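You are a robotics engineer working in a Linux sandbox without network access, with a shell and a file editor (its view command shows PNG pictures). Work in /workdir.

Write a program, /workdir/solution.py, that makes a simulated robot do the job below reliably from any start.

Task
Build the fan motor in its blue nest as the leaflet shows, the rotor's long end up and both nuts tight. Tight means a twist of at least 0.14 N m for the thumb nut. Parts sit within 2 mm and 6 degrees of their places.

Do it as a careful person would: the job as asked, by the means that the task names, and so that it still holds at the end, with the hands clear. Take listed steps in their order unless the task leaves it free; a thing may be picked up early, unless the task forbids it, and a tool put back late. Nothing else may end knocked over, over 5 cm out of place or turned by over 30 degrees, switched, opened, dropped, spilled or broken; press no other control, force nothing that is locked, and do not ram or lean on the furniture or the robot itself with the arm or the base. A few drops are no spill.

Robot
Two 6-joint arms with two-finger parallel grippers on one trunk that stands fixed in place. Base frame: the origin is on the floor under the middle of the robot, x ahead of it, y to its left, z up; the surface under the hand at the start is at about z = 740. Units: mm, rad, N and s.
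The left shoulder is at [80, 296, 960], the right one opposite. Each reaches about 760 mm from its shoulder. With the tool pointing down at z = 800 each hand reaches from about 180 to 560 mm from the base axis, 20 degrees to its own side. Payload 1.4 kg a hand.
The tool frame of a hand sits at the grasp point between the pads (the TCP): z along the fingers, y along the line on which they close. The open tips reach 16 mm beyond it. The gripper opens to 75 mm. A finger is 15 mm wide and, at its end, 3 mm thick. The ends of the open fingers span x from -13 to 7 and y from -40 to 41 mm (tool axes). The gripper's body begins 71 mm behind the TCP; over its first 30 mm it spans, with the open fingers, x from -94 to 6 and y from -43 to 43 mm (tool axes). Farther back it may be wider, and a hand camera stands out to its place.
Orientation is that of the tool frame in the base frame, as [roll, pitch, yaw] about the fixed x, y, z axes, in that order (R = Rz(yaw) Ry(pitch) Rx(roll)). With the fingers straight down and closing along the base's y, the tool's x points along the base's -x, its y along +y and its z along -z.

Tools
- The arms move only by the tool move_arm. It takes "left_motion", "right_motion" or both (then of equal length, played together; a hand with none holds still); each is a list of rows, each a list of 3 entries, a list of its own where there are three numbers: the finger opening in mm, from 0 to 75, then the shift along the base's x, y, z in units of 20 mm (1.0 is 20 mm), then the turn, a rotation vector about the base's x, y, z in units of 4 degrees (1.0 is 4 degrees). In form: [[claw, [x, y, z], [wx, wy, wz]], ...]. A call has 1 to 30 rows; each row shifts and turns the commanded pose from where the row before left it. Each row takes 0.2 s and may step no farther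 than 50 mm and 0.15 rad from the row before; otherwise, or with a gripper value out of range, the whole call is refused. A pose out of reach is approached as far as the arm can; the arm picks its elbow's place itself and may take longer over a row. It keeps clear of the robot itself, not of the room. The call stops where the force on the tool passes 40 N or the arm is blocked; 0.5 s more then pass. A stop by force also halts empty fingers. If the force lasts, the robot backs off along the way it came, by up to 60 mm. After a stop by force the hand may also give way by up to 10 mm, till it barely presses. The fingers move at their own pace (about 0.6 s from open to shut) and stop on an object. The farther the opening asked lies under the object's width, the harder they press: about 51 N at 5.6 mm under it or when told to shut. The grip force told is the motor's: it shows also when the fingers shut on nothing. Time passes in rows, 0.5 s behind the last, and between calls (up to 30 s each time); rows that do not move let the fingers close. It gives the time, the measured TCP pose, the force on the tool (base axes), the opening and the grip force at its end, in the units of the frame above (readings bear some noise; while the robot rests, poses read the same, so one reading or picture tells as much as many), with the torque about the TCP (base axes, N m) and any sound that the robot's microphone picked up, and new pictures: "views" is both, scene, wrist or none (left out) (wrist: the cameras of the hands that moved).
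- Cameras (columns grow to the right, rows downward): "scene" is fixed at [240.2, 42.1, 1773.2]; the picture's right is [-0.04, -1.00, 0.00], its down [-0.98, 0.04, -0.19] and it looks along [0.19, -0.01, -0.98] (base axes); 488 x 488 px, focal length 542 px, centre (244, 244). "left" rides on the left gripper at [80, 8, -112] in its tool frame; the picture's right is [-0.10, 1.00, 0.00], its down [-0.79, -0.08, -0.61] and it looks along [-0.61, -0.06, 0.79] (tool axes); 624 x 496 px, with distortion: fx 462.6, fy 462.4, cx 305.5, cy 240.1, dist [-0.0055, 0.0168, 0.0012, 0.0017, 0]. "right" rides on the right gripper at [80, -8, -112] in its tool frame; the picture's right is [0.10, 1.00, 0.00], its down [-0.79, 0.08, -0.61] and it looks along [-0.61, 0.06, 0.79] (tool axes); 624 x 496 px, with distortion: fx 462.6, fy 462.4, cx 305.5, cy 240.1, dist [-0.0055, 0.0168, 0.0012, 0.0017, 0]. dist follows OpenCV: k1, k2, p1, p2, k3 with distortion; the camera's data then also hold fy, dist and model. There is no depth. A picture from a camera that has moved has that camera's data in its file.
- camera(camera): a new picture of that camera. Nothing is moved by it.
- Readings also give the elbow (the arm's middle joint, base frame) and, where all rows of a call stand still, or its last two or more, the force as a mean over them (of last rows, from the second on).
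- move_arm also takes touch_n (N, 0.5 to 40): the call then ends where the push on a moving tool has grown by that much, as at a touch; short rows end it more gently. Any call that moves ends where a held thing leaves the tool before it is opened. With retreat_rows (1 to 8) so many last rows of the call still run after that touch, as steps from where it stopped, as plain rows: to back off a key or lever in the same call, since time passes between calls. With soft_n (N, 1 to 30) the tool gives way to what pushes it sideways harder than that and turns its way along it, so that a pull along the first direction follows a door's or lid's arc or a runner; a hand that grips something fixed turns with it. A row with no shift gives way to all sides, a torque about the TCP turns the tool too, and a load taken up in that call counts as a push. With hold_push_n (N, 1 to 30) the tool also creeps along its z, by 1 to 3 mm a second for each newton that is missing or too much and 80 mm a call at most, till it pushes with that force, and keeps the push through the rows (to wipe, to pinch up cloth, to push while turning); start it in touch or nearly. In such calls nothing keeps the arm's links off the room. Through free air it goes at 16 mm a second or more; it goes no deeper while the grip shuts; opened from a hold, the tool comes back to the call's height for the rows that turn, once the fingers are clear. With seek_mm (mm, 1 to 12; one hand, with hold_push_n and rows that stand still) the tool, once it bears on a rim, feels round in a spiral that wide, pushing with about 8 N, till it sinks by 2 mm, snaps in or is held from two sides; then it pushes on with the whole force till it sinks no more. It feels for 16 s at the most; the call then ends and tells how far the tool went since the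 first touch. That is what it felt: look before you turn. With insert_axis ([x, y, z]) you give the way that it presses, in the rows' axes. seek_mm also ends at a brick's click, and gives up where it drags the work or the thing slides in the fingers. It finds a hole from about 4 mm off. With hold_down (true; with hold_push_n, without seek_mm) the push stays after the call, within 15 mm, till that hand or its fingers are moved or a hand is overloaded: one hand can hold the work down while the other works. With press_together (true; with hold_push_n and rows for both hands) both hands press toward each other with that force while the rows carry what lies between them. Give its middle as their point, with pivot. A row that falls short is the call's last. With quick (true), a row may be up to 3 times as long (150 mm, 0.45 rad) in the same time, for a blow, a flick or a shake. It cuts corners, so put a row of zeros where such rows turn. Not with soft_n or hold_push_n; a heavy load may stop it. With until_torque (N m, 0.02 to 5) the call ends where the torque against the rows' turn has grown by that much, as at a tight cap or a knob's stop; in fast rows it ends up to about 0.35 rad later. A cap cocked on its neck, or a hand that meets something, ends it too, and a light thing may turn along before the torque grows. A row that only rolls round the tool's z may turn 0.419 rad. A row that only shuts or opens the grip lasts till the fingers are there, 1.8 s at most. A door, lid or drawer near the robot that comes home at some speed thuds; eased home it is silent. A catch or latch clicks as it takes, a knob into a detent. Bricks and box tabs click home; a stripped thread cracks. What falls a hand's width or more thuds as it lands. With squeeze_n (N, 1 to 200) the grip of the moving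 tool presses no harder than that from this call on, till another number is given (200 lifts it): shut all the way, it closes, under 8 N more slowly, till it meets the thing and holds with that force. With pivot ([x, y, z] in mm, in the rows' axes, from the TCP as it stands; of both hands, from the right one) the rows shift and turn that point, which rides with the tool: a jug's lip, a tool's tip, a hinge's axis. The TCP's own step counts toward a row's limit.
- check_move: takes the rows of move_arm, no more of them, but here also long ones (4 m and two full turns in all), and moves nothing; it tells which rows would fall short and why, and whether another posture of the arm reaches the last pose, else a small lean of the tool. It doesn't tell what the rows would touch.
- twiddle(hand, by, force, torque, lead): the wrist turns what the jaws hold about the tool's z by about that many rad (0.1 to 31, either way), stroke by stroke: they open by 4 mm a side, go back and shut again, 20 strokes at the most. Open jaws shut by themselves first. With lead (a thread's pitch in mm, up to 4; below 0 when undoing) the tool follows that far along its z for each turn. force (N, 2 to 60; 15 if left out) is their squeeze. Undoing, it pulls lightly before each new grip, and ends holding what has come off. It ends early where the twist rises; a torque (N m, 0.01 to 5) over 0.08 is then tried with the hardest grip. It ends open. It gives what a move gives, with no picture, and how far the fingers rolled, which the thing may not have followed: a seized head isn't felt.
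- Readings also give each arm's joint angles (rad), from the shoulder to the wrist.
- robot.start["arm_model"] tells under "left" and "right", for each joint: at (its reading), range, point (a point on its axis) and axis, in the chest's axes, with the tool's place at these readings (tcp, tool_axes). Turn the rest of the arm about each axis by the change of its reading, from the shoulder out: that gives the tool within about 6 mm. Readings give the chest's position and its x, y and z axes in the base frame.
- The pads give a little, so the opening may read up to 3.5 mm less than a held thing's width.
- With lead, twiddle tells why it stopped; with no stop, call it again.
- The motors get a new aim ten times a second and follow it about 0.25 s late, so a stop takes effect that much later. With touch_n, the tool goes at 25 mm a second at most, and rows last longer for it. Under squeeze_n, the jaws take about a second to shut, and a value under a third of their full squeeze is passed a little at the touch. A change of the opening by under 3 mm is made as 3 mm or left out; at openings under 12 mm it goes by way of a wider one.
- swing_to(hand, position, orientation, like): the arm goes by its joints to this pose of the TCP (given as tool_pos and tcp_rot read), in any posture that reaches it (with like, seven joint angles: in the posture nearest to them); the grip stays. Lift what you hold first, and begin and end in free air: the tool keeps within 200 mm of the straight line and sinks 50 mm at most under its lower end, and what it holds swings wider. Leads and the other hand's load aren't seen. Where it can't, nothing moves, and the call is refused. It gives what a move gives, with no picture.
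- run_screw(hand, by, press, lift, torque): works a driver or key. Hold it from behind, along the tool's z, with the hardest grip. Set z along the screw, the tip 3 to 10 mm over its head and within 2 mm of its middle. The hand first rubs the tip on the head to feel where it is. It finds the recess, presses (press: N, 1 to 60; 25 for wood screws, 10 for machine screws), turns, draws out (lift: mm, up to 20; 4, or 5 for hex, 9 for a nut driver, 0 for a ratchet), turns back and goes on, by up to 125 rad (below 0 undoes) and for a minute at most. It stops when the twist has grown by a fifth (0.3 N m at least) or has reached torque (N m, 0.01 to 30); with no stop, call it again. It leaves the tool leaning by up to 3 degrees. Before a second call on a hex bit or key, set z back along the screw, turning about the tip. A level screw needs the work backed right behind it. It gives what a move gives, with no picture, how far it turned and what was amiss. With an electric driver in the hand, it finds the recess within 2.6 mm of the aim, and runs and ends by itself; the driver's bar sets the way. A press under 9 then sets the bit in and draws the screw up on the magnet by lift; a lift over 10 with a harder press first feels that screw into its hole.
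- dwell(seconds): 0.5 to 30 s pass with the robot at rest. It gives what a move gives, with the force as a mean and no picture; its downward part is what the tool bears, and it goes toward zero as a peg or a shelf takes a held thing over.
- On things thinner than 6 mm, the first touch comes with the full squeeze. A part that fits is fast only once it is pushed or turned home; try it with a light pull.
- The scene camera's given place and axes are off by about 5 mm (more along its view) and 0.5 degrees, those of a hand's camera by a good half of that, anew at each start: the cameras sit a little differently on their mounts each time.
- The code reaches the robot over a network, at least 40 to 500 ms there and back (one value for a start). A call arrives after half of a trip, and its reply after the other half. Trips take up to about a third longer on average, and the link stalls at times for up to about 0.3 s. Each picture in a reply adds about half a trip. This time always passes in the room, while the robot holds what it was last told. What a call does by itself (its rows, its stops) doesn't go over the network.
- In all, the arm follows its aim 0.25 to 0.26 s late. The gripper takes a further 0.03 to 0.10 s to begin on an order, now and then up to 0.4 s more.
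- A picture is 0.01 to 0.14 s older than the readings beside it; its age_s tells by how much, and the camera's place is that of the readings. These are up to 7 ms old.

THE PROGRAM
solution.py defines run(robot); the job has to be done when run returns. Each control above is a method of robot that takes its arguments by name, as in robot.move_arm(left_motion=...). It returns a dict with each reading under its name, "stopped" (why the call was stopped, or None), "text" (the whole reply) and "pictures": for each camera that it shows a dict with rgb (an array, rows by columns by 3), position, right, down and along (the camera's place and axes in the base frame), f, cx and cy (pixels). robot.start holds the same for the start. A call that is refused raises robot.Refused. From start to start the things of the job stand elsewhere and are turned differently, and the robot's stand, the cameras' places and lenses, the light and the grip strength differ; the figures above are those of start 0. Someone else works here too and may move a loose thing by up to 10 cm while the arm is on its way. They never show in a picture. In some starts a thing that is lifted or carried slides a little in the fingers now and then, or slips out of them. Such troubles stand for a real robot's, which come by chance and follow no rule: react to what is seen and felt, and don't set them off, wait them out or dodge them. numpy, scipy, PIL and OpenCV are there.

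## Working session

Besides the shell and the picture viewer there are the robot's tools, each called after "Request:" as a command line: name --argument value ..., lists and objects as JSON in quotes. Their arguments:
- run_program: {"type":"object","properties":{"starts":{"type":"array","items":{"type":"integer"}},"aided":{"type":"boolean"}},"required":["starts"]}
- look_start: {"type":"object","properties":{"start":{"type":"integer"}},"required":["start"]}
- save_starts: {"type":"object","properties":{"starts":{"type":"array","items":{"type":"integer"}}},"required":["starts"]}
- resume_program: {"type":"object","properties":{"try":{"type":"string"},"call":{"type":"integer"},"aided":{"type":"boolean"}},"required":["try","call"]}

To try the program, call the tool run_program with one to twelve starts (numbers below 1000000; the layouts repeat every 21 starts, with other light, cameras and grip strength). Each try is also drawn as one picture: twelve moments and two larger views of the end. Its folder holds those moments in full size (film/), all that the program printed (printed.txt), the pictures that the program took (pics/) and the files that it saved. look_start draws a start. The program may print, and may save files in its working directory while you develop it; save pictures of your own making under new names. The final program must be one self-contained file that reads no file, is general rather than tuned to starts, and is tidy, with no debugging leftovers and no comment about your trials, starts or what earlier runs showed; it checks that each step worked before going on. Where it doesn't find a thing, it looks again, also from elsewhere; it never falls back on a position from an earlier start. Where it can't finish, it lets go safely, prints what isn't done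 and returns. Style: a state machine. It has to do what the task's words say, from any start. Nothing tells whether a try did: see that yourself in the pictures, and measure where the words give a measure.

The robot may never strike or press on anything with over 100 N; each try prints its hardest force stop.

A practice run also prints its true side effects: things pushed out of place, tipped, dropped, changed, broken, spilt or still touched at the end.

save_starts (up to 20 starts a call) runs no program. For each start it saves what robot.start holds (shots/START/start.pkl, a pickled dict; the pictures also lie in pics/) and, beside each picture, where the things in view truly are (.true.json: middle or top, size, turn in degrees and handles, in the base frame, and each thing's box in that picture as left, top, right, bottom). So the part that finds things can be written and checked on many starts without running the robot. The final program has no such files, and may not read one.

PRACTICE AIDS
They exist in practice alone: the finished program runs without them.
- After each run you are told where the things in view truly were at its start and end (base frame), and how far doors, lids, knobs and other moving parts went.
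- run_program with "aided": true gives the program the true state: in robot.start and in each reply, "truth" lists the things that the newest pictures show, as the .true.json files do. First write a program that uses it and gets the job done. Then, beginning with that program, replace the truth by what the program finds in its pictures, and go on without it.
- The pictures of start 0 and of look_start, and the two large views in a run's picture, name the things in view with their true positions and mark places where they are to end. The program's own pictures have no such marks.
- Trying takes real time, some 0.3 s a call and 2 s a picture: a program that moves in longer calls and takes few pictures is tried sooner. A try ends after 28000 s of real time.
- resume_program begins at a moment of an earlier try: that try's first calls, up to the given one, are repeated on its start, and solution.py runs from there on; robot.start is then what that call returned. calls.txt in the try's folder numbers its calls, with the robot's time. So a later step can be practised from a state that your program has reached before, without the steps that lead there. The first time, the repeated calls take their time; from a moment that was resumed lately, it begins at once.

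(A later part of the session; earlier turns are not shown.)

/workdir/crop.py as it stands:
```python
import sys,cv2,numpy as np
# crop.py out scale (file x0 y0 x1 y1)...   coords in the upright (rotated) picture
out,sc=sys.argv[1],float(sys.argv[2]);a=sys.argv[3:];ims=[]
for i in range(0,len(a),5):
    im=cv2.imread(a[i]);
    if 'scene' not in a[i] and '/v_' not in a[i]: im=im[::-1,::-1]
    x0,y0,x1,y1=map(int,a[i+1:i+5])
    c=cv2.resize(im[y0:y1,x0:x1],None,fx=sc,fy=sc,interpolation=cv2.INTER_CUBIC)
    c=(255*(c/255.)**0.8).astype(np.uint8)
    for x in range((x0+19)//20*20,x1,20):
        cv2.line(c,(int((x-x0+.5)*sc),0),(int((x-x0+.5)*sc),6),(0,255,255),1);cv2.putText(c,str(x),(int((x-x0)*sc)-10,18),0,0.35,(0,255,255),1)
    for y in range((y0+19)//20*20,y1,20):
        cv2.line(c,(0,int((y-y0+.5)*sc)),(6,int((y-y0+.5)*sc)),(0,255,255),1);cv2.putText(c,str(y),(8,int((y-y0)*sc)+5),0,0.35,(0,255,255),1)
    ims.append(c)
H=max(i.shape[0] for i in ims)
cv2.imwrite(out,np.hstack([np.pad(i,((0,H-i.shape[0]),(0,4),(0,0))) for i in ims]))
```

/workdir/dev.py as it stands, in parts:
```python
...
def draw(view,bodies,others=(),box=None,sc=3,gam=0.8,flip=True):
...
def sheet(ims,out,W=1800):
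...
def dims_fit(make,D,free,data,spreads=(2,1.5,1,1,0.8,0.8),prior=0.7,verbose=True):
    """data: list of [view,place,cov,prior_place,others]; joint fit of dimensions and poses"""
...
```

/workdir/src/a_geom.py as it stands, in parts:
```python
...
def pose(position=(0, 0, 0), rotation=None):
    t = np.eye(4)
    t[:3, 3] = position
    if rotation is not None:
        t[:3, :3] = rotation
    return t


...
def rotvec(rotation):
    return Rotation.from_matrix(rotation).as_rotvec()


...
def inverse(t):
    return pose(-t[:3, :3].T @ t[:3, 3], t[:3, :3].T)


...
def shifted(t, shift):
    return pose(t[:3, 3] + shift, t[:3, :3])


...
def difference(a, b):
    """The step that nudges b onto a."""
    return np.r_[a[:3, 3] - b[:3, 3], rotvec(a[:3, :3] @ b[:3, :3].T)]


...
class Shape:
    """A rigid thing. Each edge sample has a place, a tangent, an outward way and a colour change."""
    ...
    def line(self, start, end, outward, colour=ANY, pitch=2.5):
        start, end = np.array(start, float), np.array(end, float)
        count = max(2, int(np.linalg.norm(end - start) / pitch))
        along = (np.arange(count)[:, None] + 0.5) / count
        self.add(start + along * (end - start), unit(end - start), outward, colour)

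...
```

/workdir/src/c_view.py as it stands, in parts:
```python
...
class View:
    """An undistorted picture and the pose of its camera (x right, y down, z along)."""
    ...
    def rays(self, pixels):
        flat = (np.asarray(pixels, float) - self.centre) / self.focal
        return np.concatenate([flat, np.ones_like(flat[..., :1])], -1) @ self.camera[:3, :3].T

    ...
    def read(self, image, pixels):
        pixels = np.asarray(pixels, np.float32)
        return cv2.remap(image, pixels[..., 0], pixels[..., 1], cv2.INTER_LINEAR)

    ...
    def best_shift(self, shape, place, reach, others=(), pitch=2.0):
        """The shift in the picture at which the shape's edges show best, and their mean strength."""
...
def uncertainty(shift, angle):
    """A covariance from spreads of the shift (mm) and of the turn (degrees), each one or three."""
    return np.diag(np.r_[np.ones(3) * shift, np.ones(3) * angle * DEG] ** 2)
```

View /workdir/tmp/a.png

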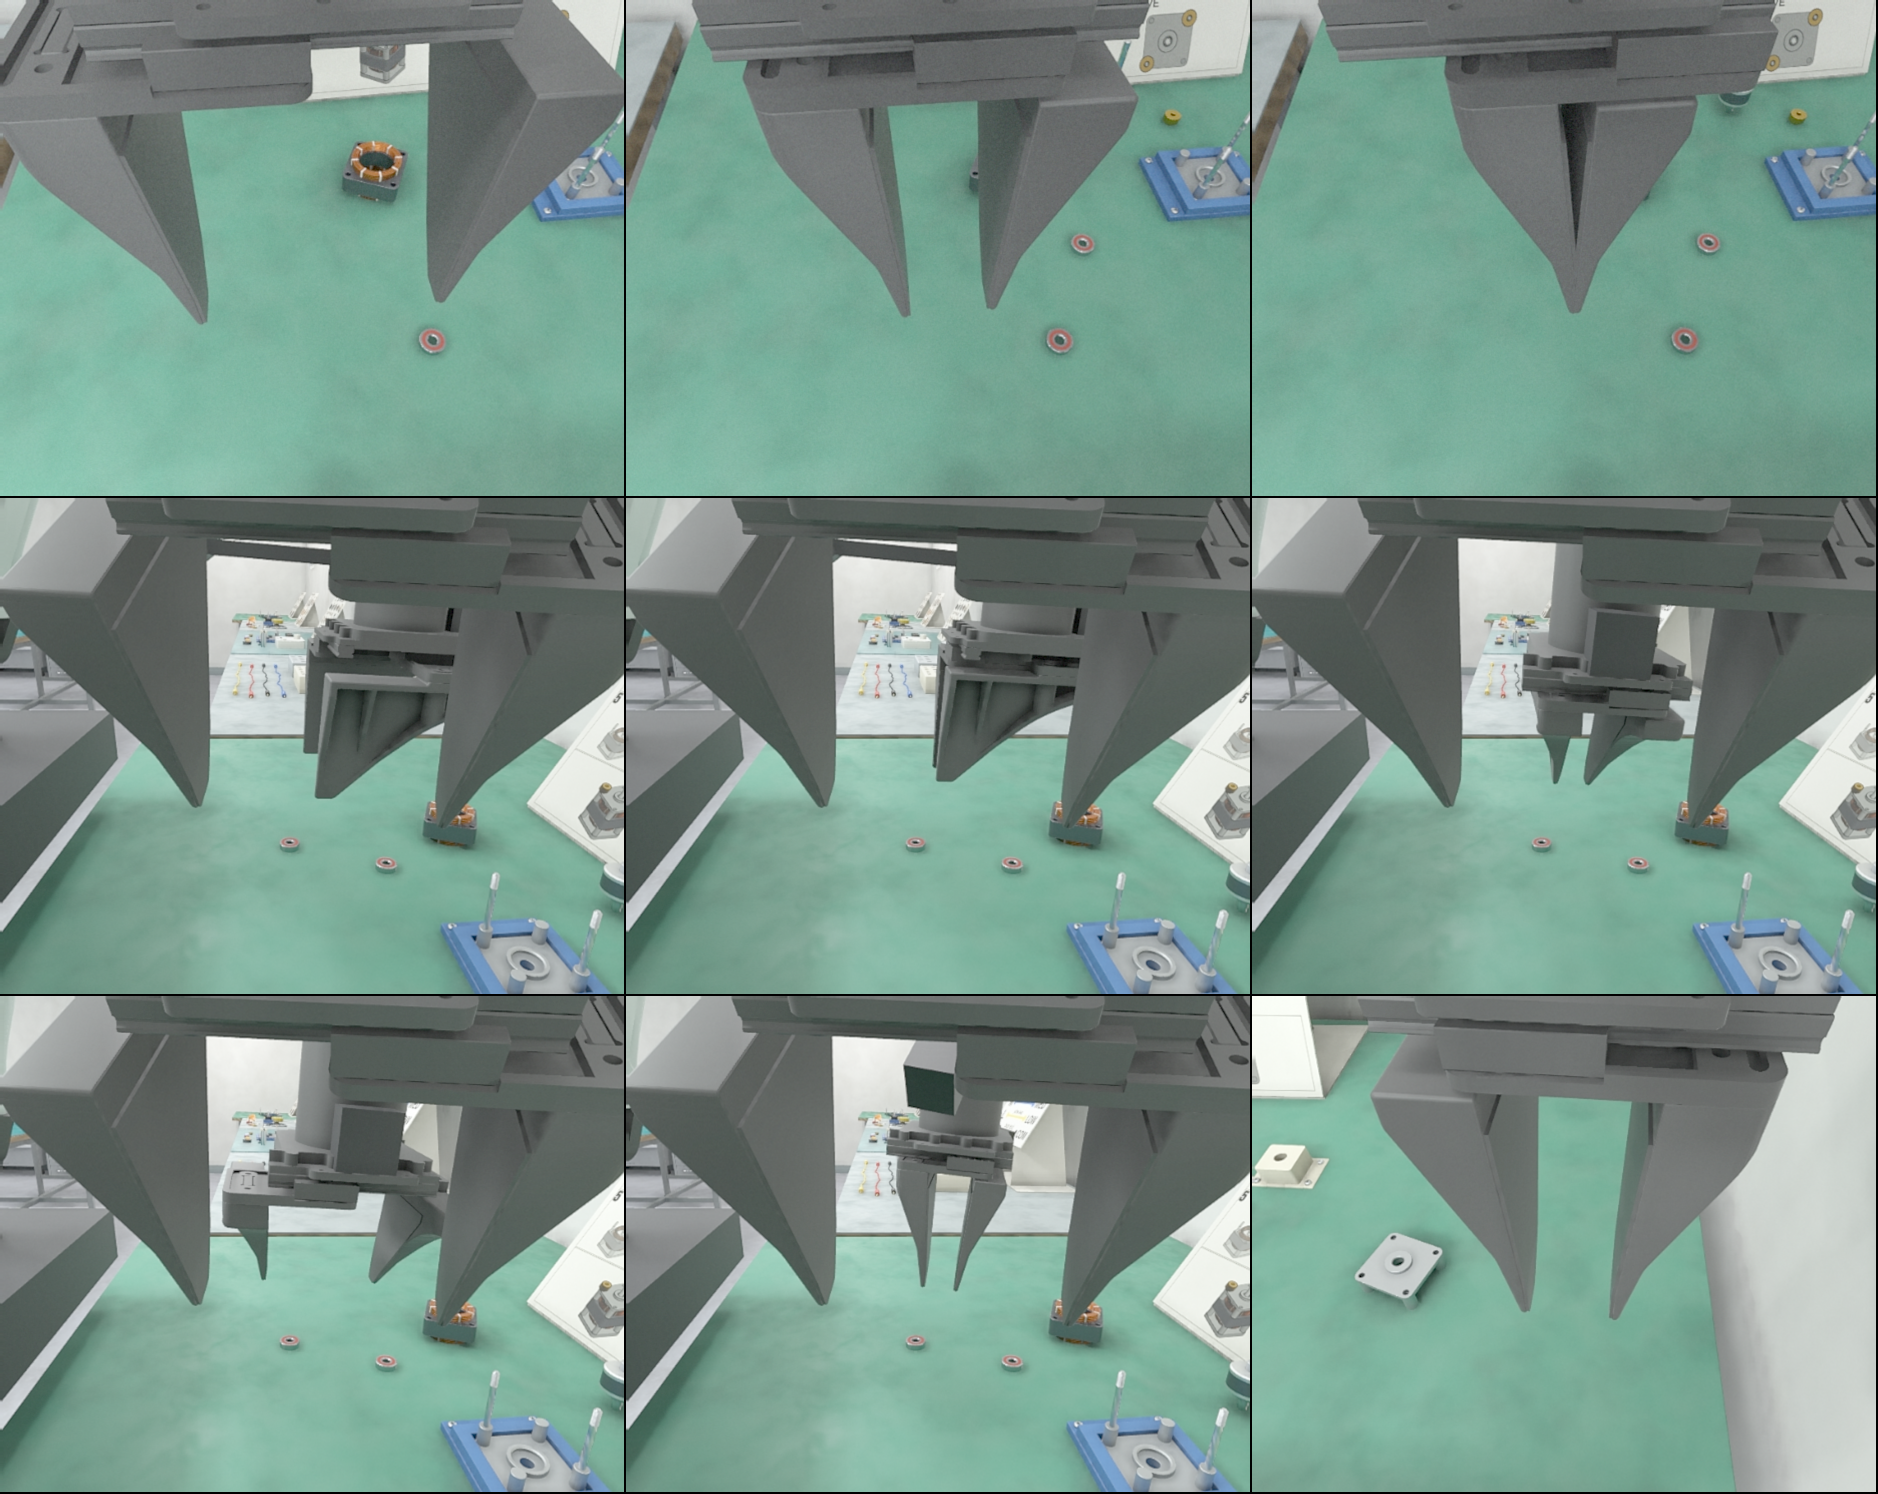

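```bash
cd /workdir; cat > an4.py <<'E'
exec(open('dev.py').read())
st,L,R=pickle.load(open('runs/005_start0/log.pkl','rb'))
Lp=[r for r in L if r.get('pictures')];Rp=[r for r in R if r.get('pictures')]
def up(r,h): return np.clip(View(r['pictures'][h]).rgb[::-1,::-1,::-1]*2.2,0,255).astype(np.uint8)
cv2.imwrite('tmp/v_1.png',up(Lp[0],'left'));cv2.imwrite('tmp/v_2.png',up(Lp[2],'left'));cv2.imwrite('tmp/v_3.png',up(Rp[-4],'right'))
E
python3 an4.py; python3 crop.py tmp/a.png 2.5 tmp/v_1.png 0 30 624 340; python3 crop.py tmp/b.png 2.5 tmp/v_2.png 100 30 520 340 tmp/v_3.png 290 90 480 300; python3 -c "
import cv2,numpy as np
a=cv2.imread('tmp/a.png');b=cv2.imread('tmp/b.png');w=max(a.shape[1],b.shape[1])
cv2.imwrite('tmp/a.png',np.vstack([np.pad(x,((0,0),(0,w-x.shape[1]),(0,0))) for x in (a,b)]));print(a.shape)"
```

```text
(775, 1564, 3)
```

View /workdir/tmp/a.png

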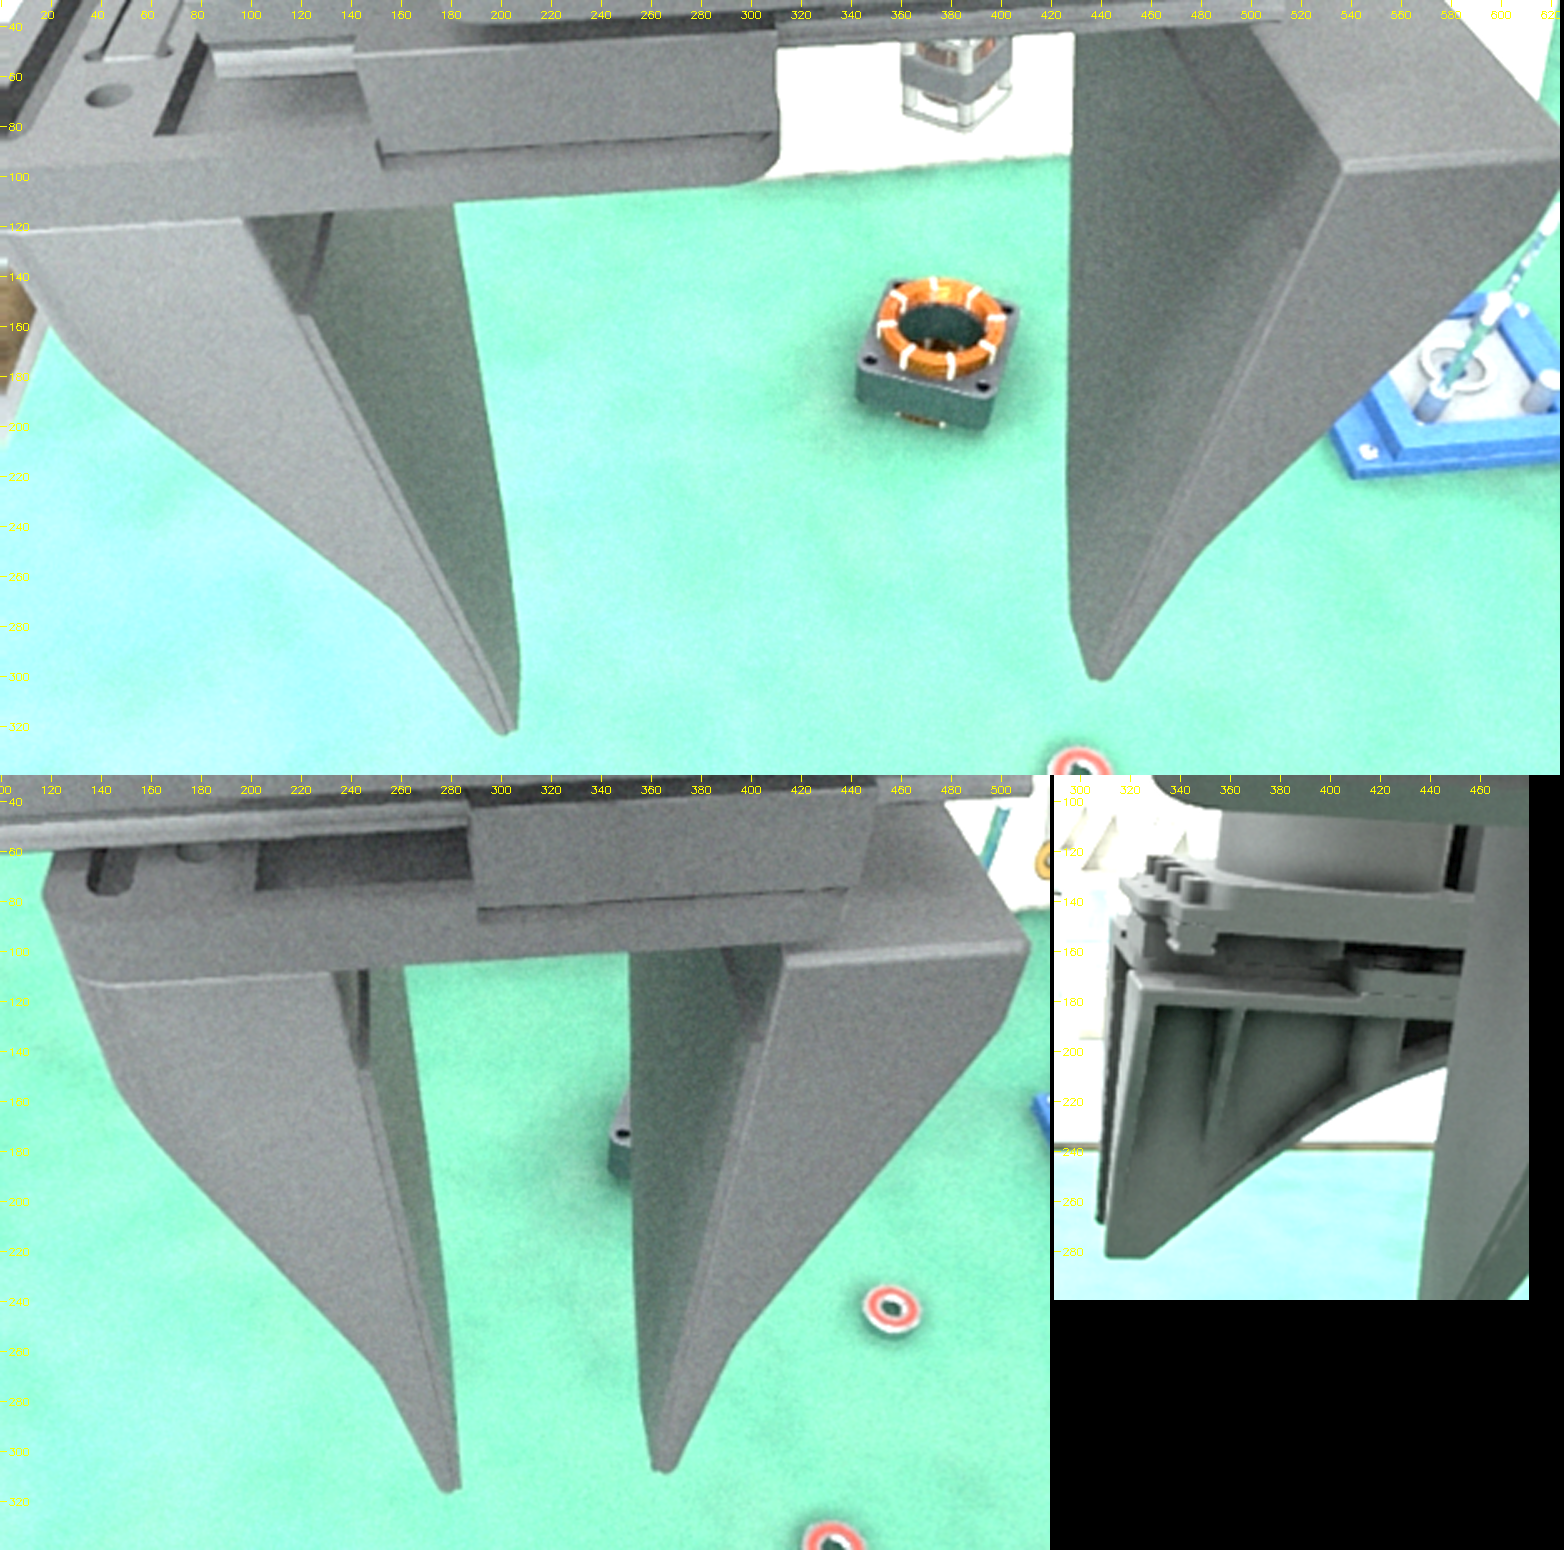

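```bash
cd /workdir; cat > an5.py <<'E'
exec(open('dev.py').read())
st,L,R=pickle.load(open('runs/005_start0/log.pkl','rb'))
Lp=[r for r in L if r.get('pictures')]
def tv(r,h):
    v=View(r['pictures'][h]);T=pose(r[h+'_tool_pos'],Rotation.from_euler('xyz',r[h+'_tcp_rot']).as_matrix());v.camera=inverse(T)@v.camera;return v
a,b=tv(Lp[0],'left'),tv(Lp[2],'left')
print(a.camera, rotvec(a.camera[:3,:3]))
def pa(X,Y): return [623-((X+.5)/2.5-.5),495-(30+(Y+.5)/2.5-.5)]
def pb(X,Y): return [623-(100+(X+.5)/2.5-.5),495-(30+(Y-775+.5)/2.5-.5)]
V=[(1,'tip outer',497,732,441,1490),(1,'tip inner',517,730,461,1488),(1,'kink',400,616,376,1366),(1,'bend',105,385,150,1135),(1,'inner base',243,218,331,972),(1,'notch',314,316,370,1068),
(-1,'tip inner',1089,677,652,1470),(-1,'tip outer',1110,679,673,1471),(-1,'kink',1200,553,736,1345),(-1,'inner base',1343,172,786,965),(-1,'bend',1520,258,1002,1025),(-1,'far tip',1070,612,640,1400)]
for s,n,X,Y,X2,Y2 in V:
    e1=a.eye-[0,s*37.5,0];e2=b.eye-[0,s*12.55,0];r1=a.rays(pa(X,Y));r2=b.rays(pb(X2,Y2))
    t=np.linalg.lstsq(np.c_[r1,-r2],e2-e1,rcond=None)[0];print(s,n,(e1+t[0]*r1+e2+t[1]*r2)/2, (e1+t[0]*r1-e2-t[1]*r2))
for s,pts in((1,[(520,660),(510,560),(480,350),(455,205)]),(-1,[(1070,612),(1067,480),(1071,200),(1075,40)])):
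    for p in pts:
        r=a.rays(pa(*p));print(s,a.eye+r*(s*37.5-a.eye[1])/r[1])
for i in range(6):
    s=pickle.load(open(f'shots/{i}/start.pkl','rb'))
    for h in('left','right'):
        v=tv(s,h);print(i,h,v.camera[:3,3],np.degrees(rotvec(v.camera[:3,:3])),v.focal,v.centre,v.size)
E
python3 an5.py
```

```text
[[  -0.1    -0.79   -0.61   80.72]
 [   1.     -0.08   -0.06    7.86]
 [  -0.     -0.61    0.79 -110.52]
 [   0.      0.      0.      1.  ]] [-0.5  -0.54  1.6 ]
1 tip outer [ 3.35  1.66 20.43] [ 0.38 -0.    0.23]
1 tip inner [ 3.47 -0.96 20.15] [ 0.38 -0.    0.23]
1 kink [ 2.8   6.93 -6.15] [ 0.92 -0.04  0.69]
1 bend [  2.22  22.39 -41.69] [ 0.49 -0.02  0.57]
1 inner base [  3.82   4.33 -58.22] [ 0.21 -0.    0.3 ]
1 notch [  2.91   2.59 -48.07] [ 0.36 -0.01  0.45]
-1 tip inner [ 3.51 -0.85 19.45] [ 0.16 -0.    0.09]
-1 tip outer [ 3.97 -3.56 19.51] [0.27 0.   0.16]
-1 kink [ 3.5  -8.62 -6.24] [0.34 0.   0.25]
-1 inner base [  4.5   -5.72 -56.85] [0.24 0.   0.35]
-1 bend [  2.49 -26.86 -46.69] [1.52 0.25 2.09]
-1 far tip [-7.15 -0.86 19.17] [0.57 0.01 0.39]
1 [-9.65 37.5  24.08]
1 [-19.71  37.5   14.43]
1 [-35.64  37.5   -9.35]
1 [-43.44  37.5  -25.74]
-1 [ -5.25 -37.5   16.96]
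-1 [-17.14 -37.5    3.57]
-1 [-37.22 -37.5  -25.45]
-1 [-46.89 -37.5  -40.57]
0 left [  80.54    7.85 -110.53] [-28.55 -31.19  91.8 ] [462.6 462.4] [305.5 240.1] [624 496]
0 right [  79.7    -8.53 -110.29] [-30.67 -27.66  81.16] [462.6 462.4] [305.5 240.1] [624 496]
1 left [  80.78    7.61 -110.32] [-28.45 -31.39  91.66] [462.6 462.4] [305.5 240.1] [624 496]
1 right [  79.53   -8.61 -110.47] [-30.52 -27.74  80.95] [462.6 462.4] [305.5 240.1] [624 496]
2 left [  80.66    8.46 -110.72] [-28.22 -31.41  91.78] [462.6 462.4] [305.5 240.1] [624 496]
2 right [  79.41   -8.39 -110.29] [-30.39 -27.77  81.08] [462.6 462.4] [305.5 240.1] [624 496]
3 left [  80.85    8.12 -110.72] [-28.46 -31.28  91.74] [462.6 462.4] [305.5 240.1] [624 496]
3 right [  79.52   -8.42 -110.32] [-30.65 -27.66  81.1 ] [462.6 462.4] [305.5 240.1] [624 496]
4 left [  80.75    7.98 -110.39] [-28.49 -31.4   91.83] [462.6 462.4] [305.5 240.1] [624 496]
4 right [  79.69   -8.21 -110.25] [-30.57 -27.75  81.14] [462.6 462.4] [305.5 240.1] [624 496]
5 left [  81.04    8.04 -110.14] [-28.42 -31.39  91.78] [462.6 462.4] [305.5 240.1] [624 496]
5 right [  79.6    -8.6  -110.22] [-30.55 -27.65  81.13] [462.6 462.4] [305.5 240.1] [624 496]
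```

```bash
cd /workdir; cat > an6.py <<'E'
exec(open('dev.py').read())
def tv(r,h):
    v=View(r['pictures'][h]);T=pose(r[h+'_tool_pos'],Rotation.from_euler('xyz',r[h+'_tcp_rot']).as_matrix());v.camera=inverse(T)@v.camera;return v
def mk(op):
  def make(D):
    g=type('D',(),D);s=Shape()
    for sd in (1,-1):
        P=lambda x,y,z:[x,sd*(op/2+y),z]
        s.line(P(g.x0,g.y0,15),P(g.x1,g.y1,-8),[0,sd,0],pitch=1.5)
        s.line(P(g.x2,g.y2,-13),P(g.x3,g.y3,-40),[0,sd,0],pitch=1.5)
        s.line(P(g.x0,0.2,g.zt),P(g.x0,2.4,g.zt),[0,0,1],pitch=0.5)
        zs=[14,4,-6,-16,-26,-36];xs=[D[f'f{i}'] for i in range(6)];ys=[D[f'g{i}'] for i in range(6)]
        for i in range(5): s.line(P(xs[i],ys[i],zs[i]),P(xs[i+1],ys[i+1],zs[i+1]),[0,-sd,0],pitch=2.1)
    return s
  return make
D=dict(x0=6,y0=2.8,x1=6,y1=7.4,x2=6,y2=9.3,x3=6,y3=21.5,zt=16,f0=-6,f1=-14,f2=-21,f3=-28,f4=-35,f5=-41,g0=0,g1=0,g2=0,g3=0,g4=0,g5=0)
data=[];names=[]
S=mk(75)(D)
for i in range(20):
    s=pickle.load(open(f'shots/{i}/start.pkl','rb'))
    for h in('left','right'):
        v=tv(s,h);p=np.eye(4)
        if (v.focal!=[462.6,462.4]).any(): print(i,h,v.focal,v.centre)
        best=None
        for dz in (-4,0,4):
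            p0=shifted(p,v.camera[:3,2]*dz);sh,sc=v.best_shift(S,p0,24)
            if best is None or sc>best[0]: best=(sc,shifted(p0,(v.rays(v.centre+sh)-v.rays(v.centre))*130))
        ft=v.fit(S,p,uncertainty(3,.3),start=best[1],spreads=(6,4,4,3,2,1.5,1,.8))
        data.append([v,ft.place,uncertainty(3,.3),p,()]);names.append((i,h))
fr=[k for k in D if k[0]!='g']
D=dims_fit(mk(75),D,fr,data,spreads=(3,2,2,1.5,1,1,.8))
D=dims_fit(mk(75),D,list(D),data)
X=np.array([difference(d[1],np.eye(4))*[1,1,1,57.3,57.3,57.3] for d in data])
print(X.mean(0),X.std(0),np.abs(X).max(0));print(X[::2].mean(0),X[1::2].mean(0))
print([round(d[0].fit(mk(75)(D),d[1],uncertainty(3,.3),spreads=(.8,)).agreement,2) for d in data])
sheet([draw(d[0],[(mk(75)(D),d[1])],sc=1.6) for d in data[:4]],'tmp/a.png')
pickle.dump(D,open('tmp/fD.pkl','wb'))
E
python3 an6.py
```

```text
x0=7.83(0.24)  y0=2.02(0.10)  x1=8.73(0.24)  y1=5.38(0.09)  x2=9.60(0.24)  y2=5.25(0.14)  x3=11.34(0.25)  y3=14.40(0.18)  zt=14.44(0.26)  f0=-6.38(0.29)  f1=-15.54(0.26)  f2=-22.17(0.24)  f3=-28.49(0.25)  f4=-34.82(0.25)  f5=-41.47(0.26)
x0=6.58(0.28)  y0=3.18(0.17)  x1=6.44(0.28)  y1=7.39(0.18)  x2=6.60(0.28)  y2=8.79(0.25)  x3=6.70(0.31)  y3=19.98(0.30)  zt=16.61(0.34)  f0=-7.34(0.60)  f1=-16.60(0.47)  f2=-25.41(0.52)  f3=-34.60(0.51)  f4=-43.68(0.54)  f5=-53.22(0.78)  g0=0.23(0.12)  g1=0.24(0.11)  g2=0.76(0.13)  g3=1.41(0.13)  g4=2.02(0.13)  g5=2.79(0.20)
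[-0.1  -0.35 -0.24  0.04 -0.   -0.01] [2.4  1.69 3.09 0.15 0.13 0.13] [7.09 3.37 5.94 0.39 0.32 0.26]
[ 0.08 -0.23  0.34  0.05  0.   -0.03] [-0.28 -0.48 -0.82  0.03 -0.    0.  ]
[0.95, 0.96, 0.96, 0.96, 0.96, 0.96, 0.96, 0.98, 0.97, 0.96, 0.98, 0.98, 0.96, 0.96, 0.96, 0.96, 0.98, 0.96, 0.96, 0.96, 0.96, 0.98, 0.94, 0.95, 0.96, 0.94, 0.97, 0.96, 0.96, 0.96, 0.98, 0.98, 0.97, 0.96, 0.96, 0.96, 0.96, 0.97, 0.94, 0.96]
```

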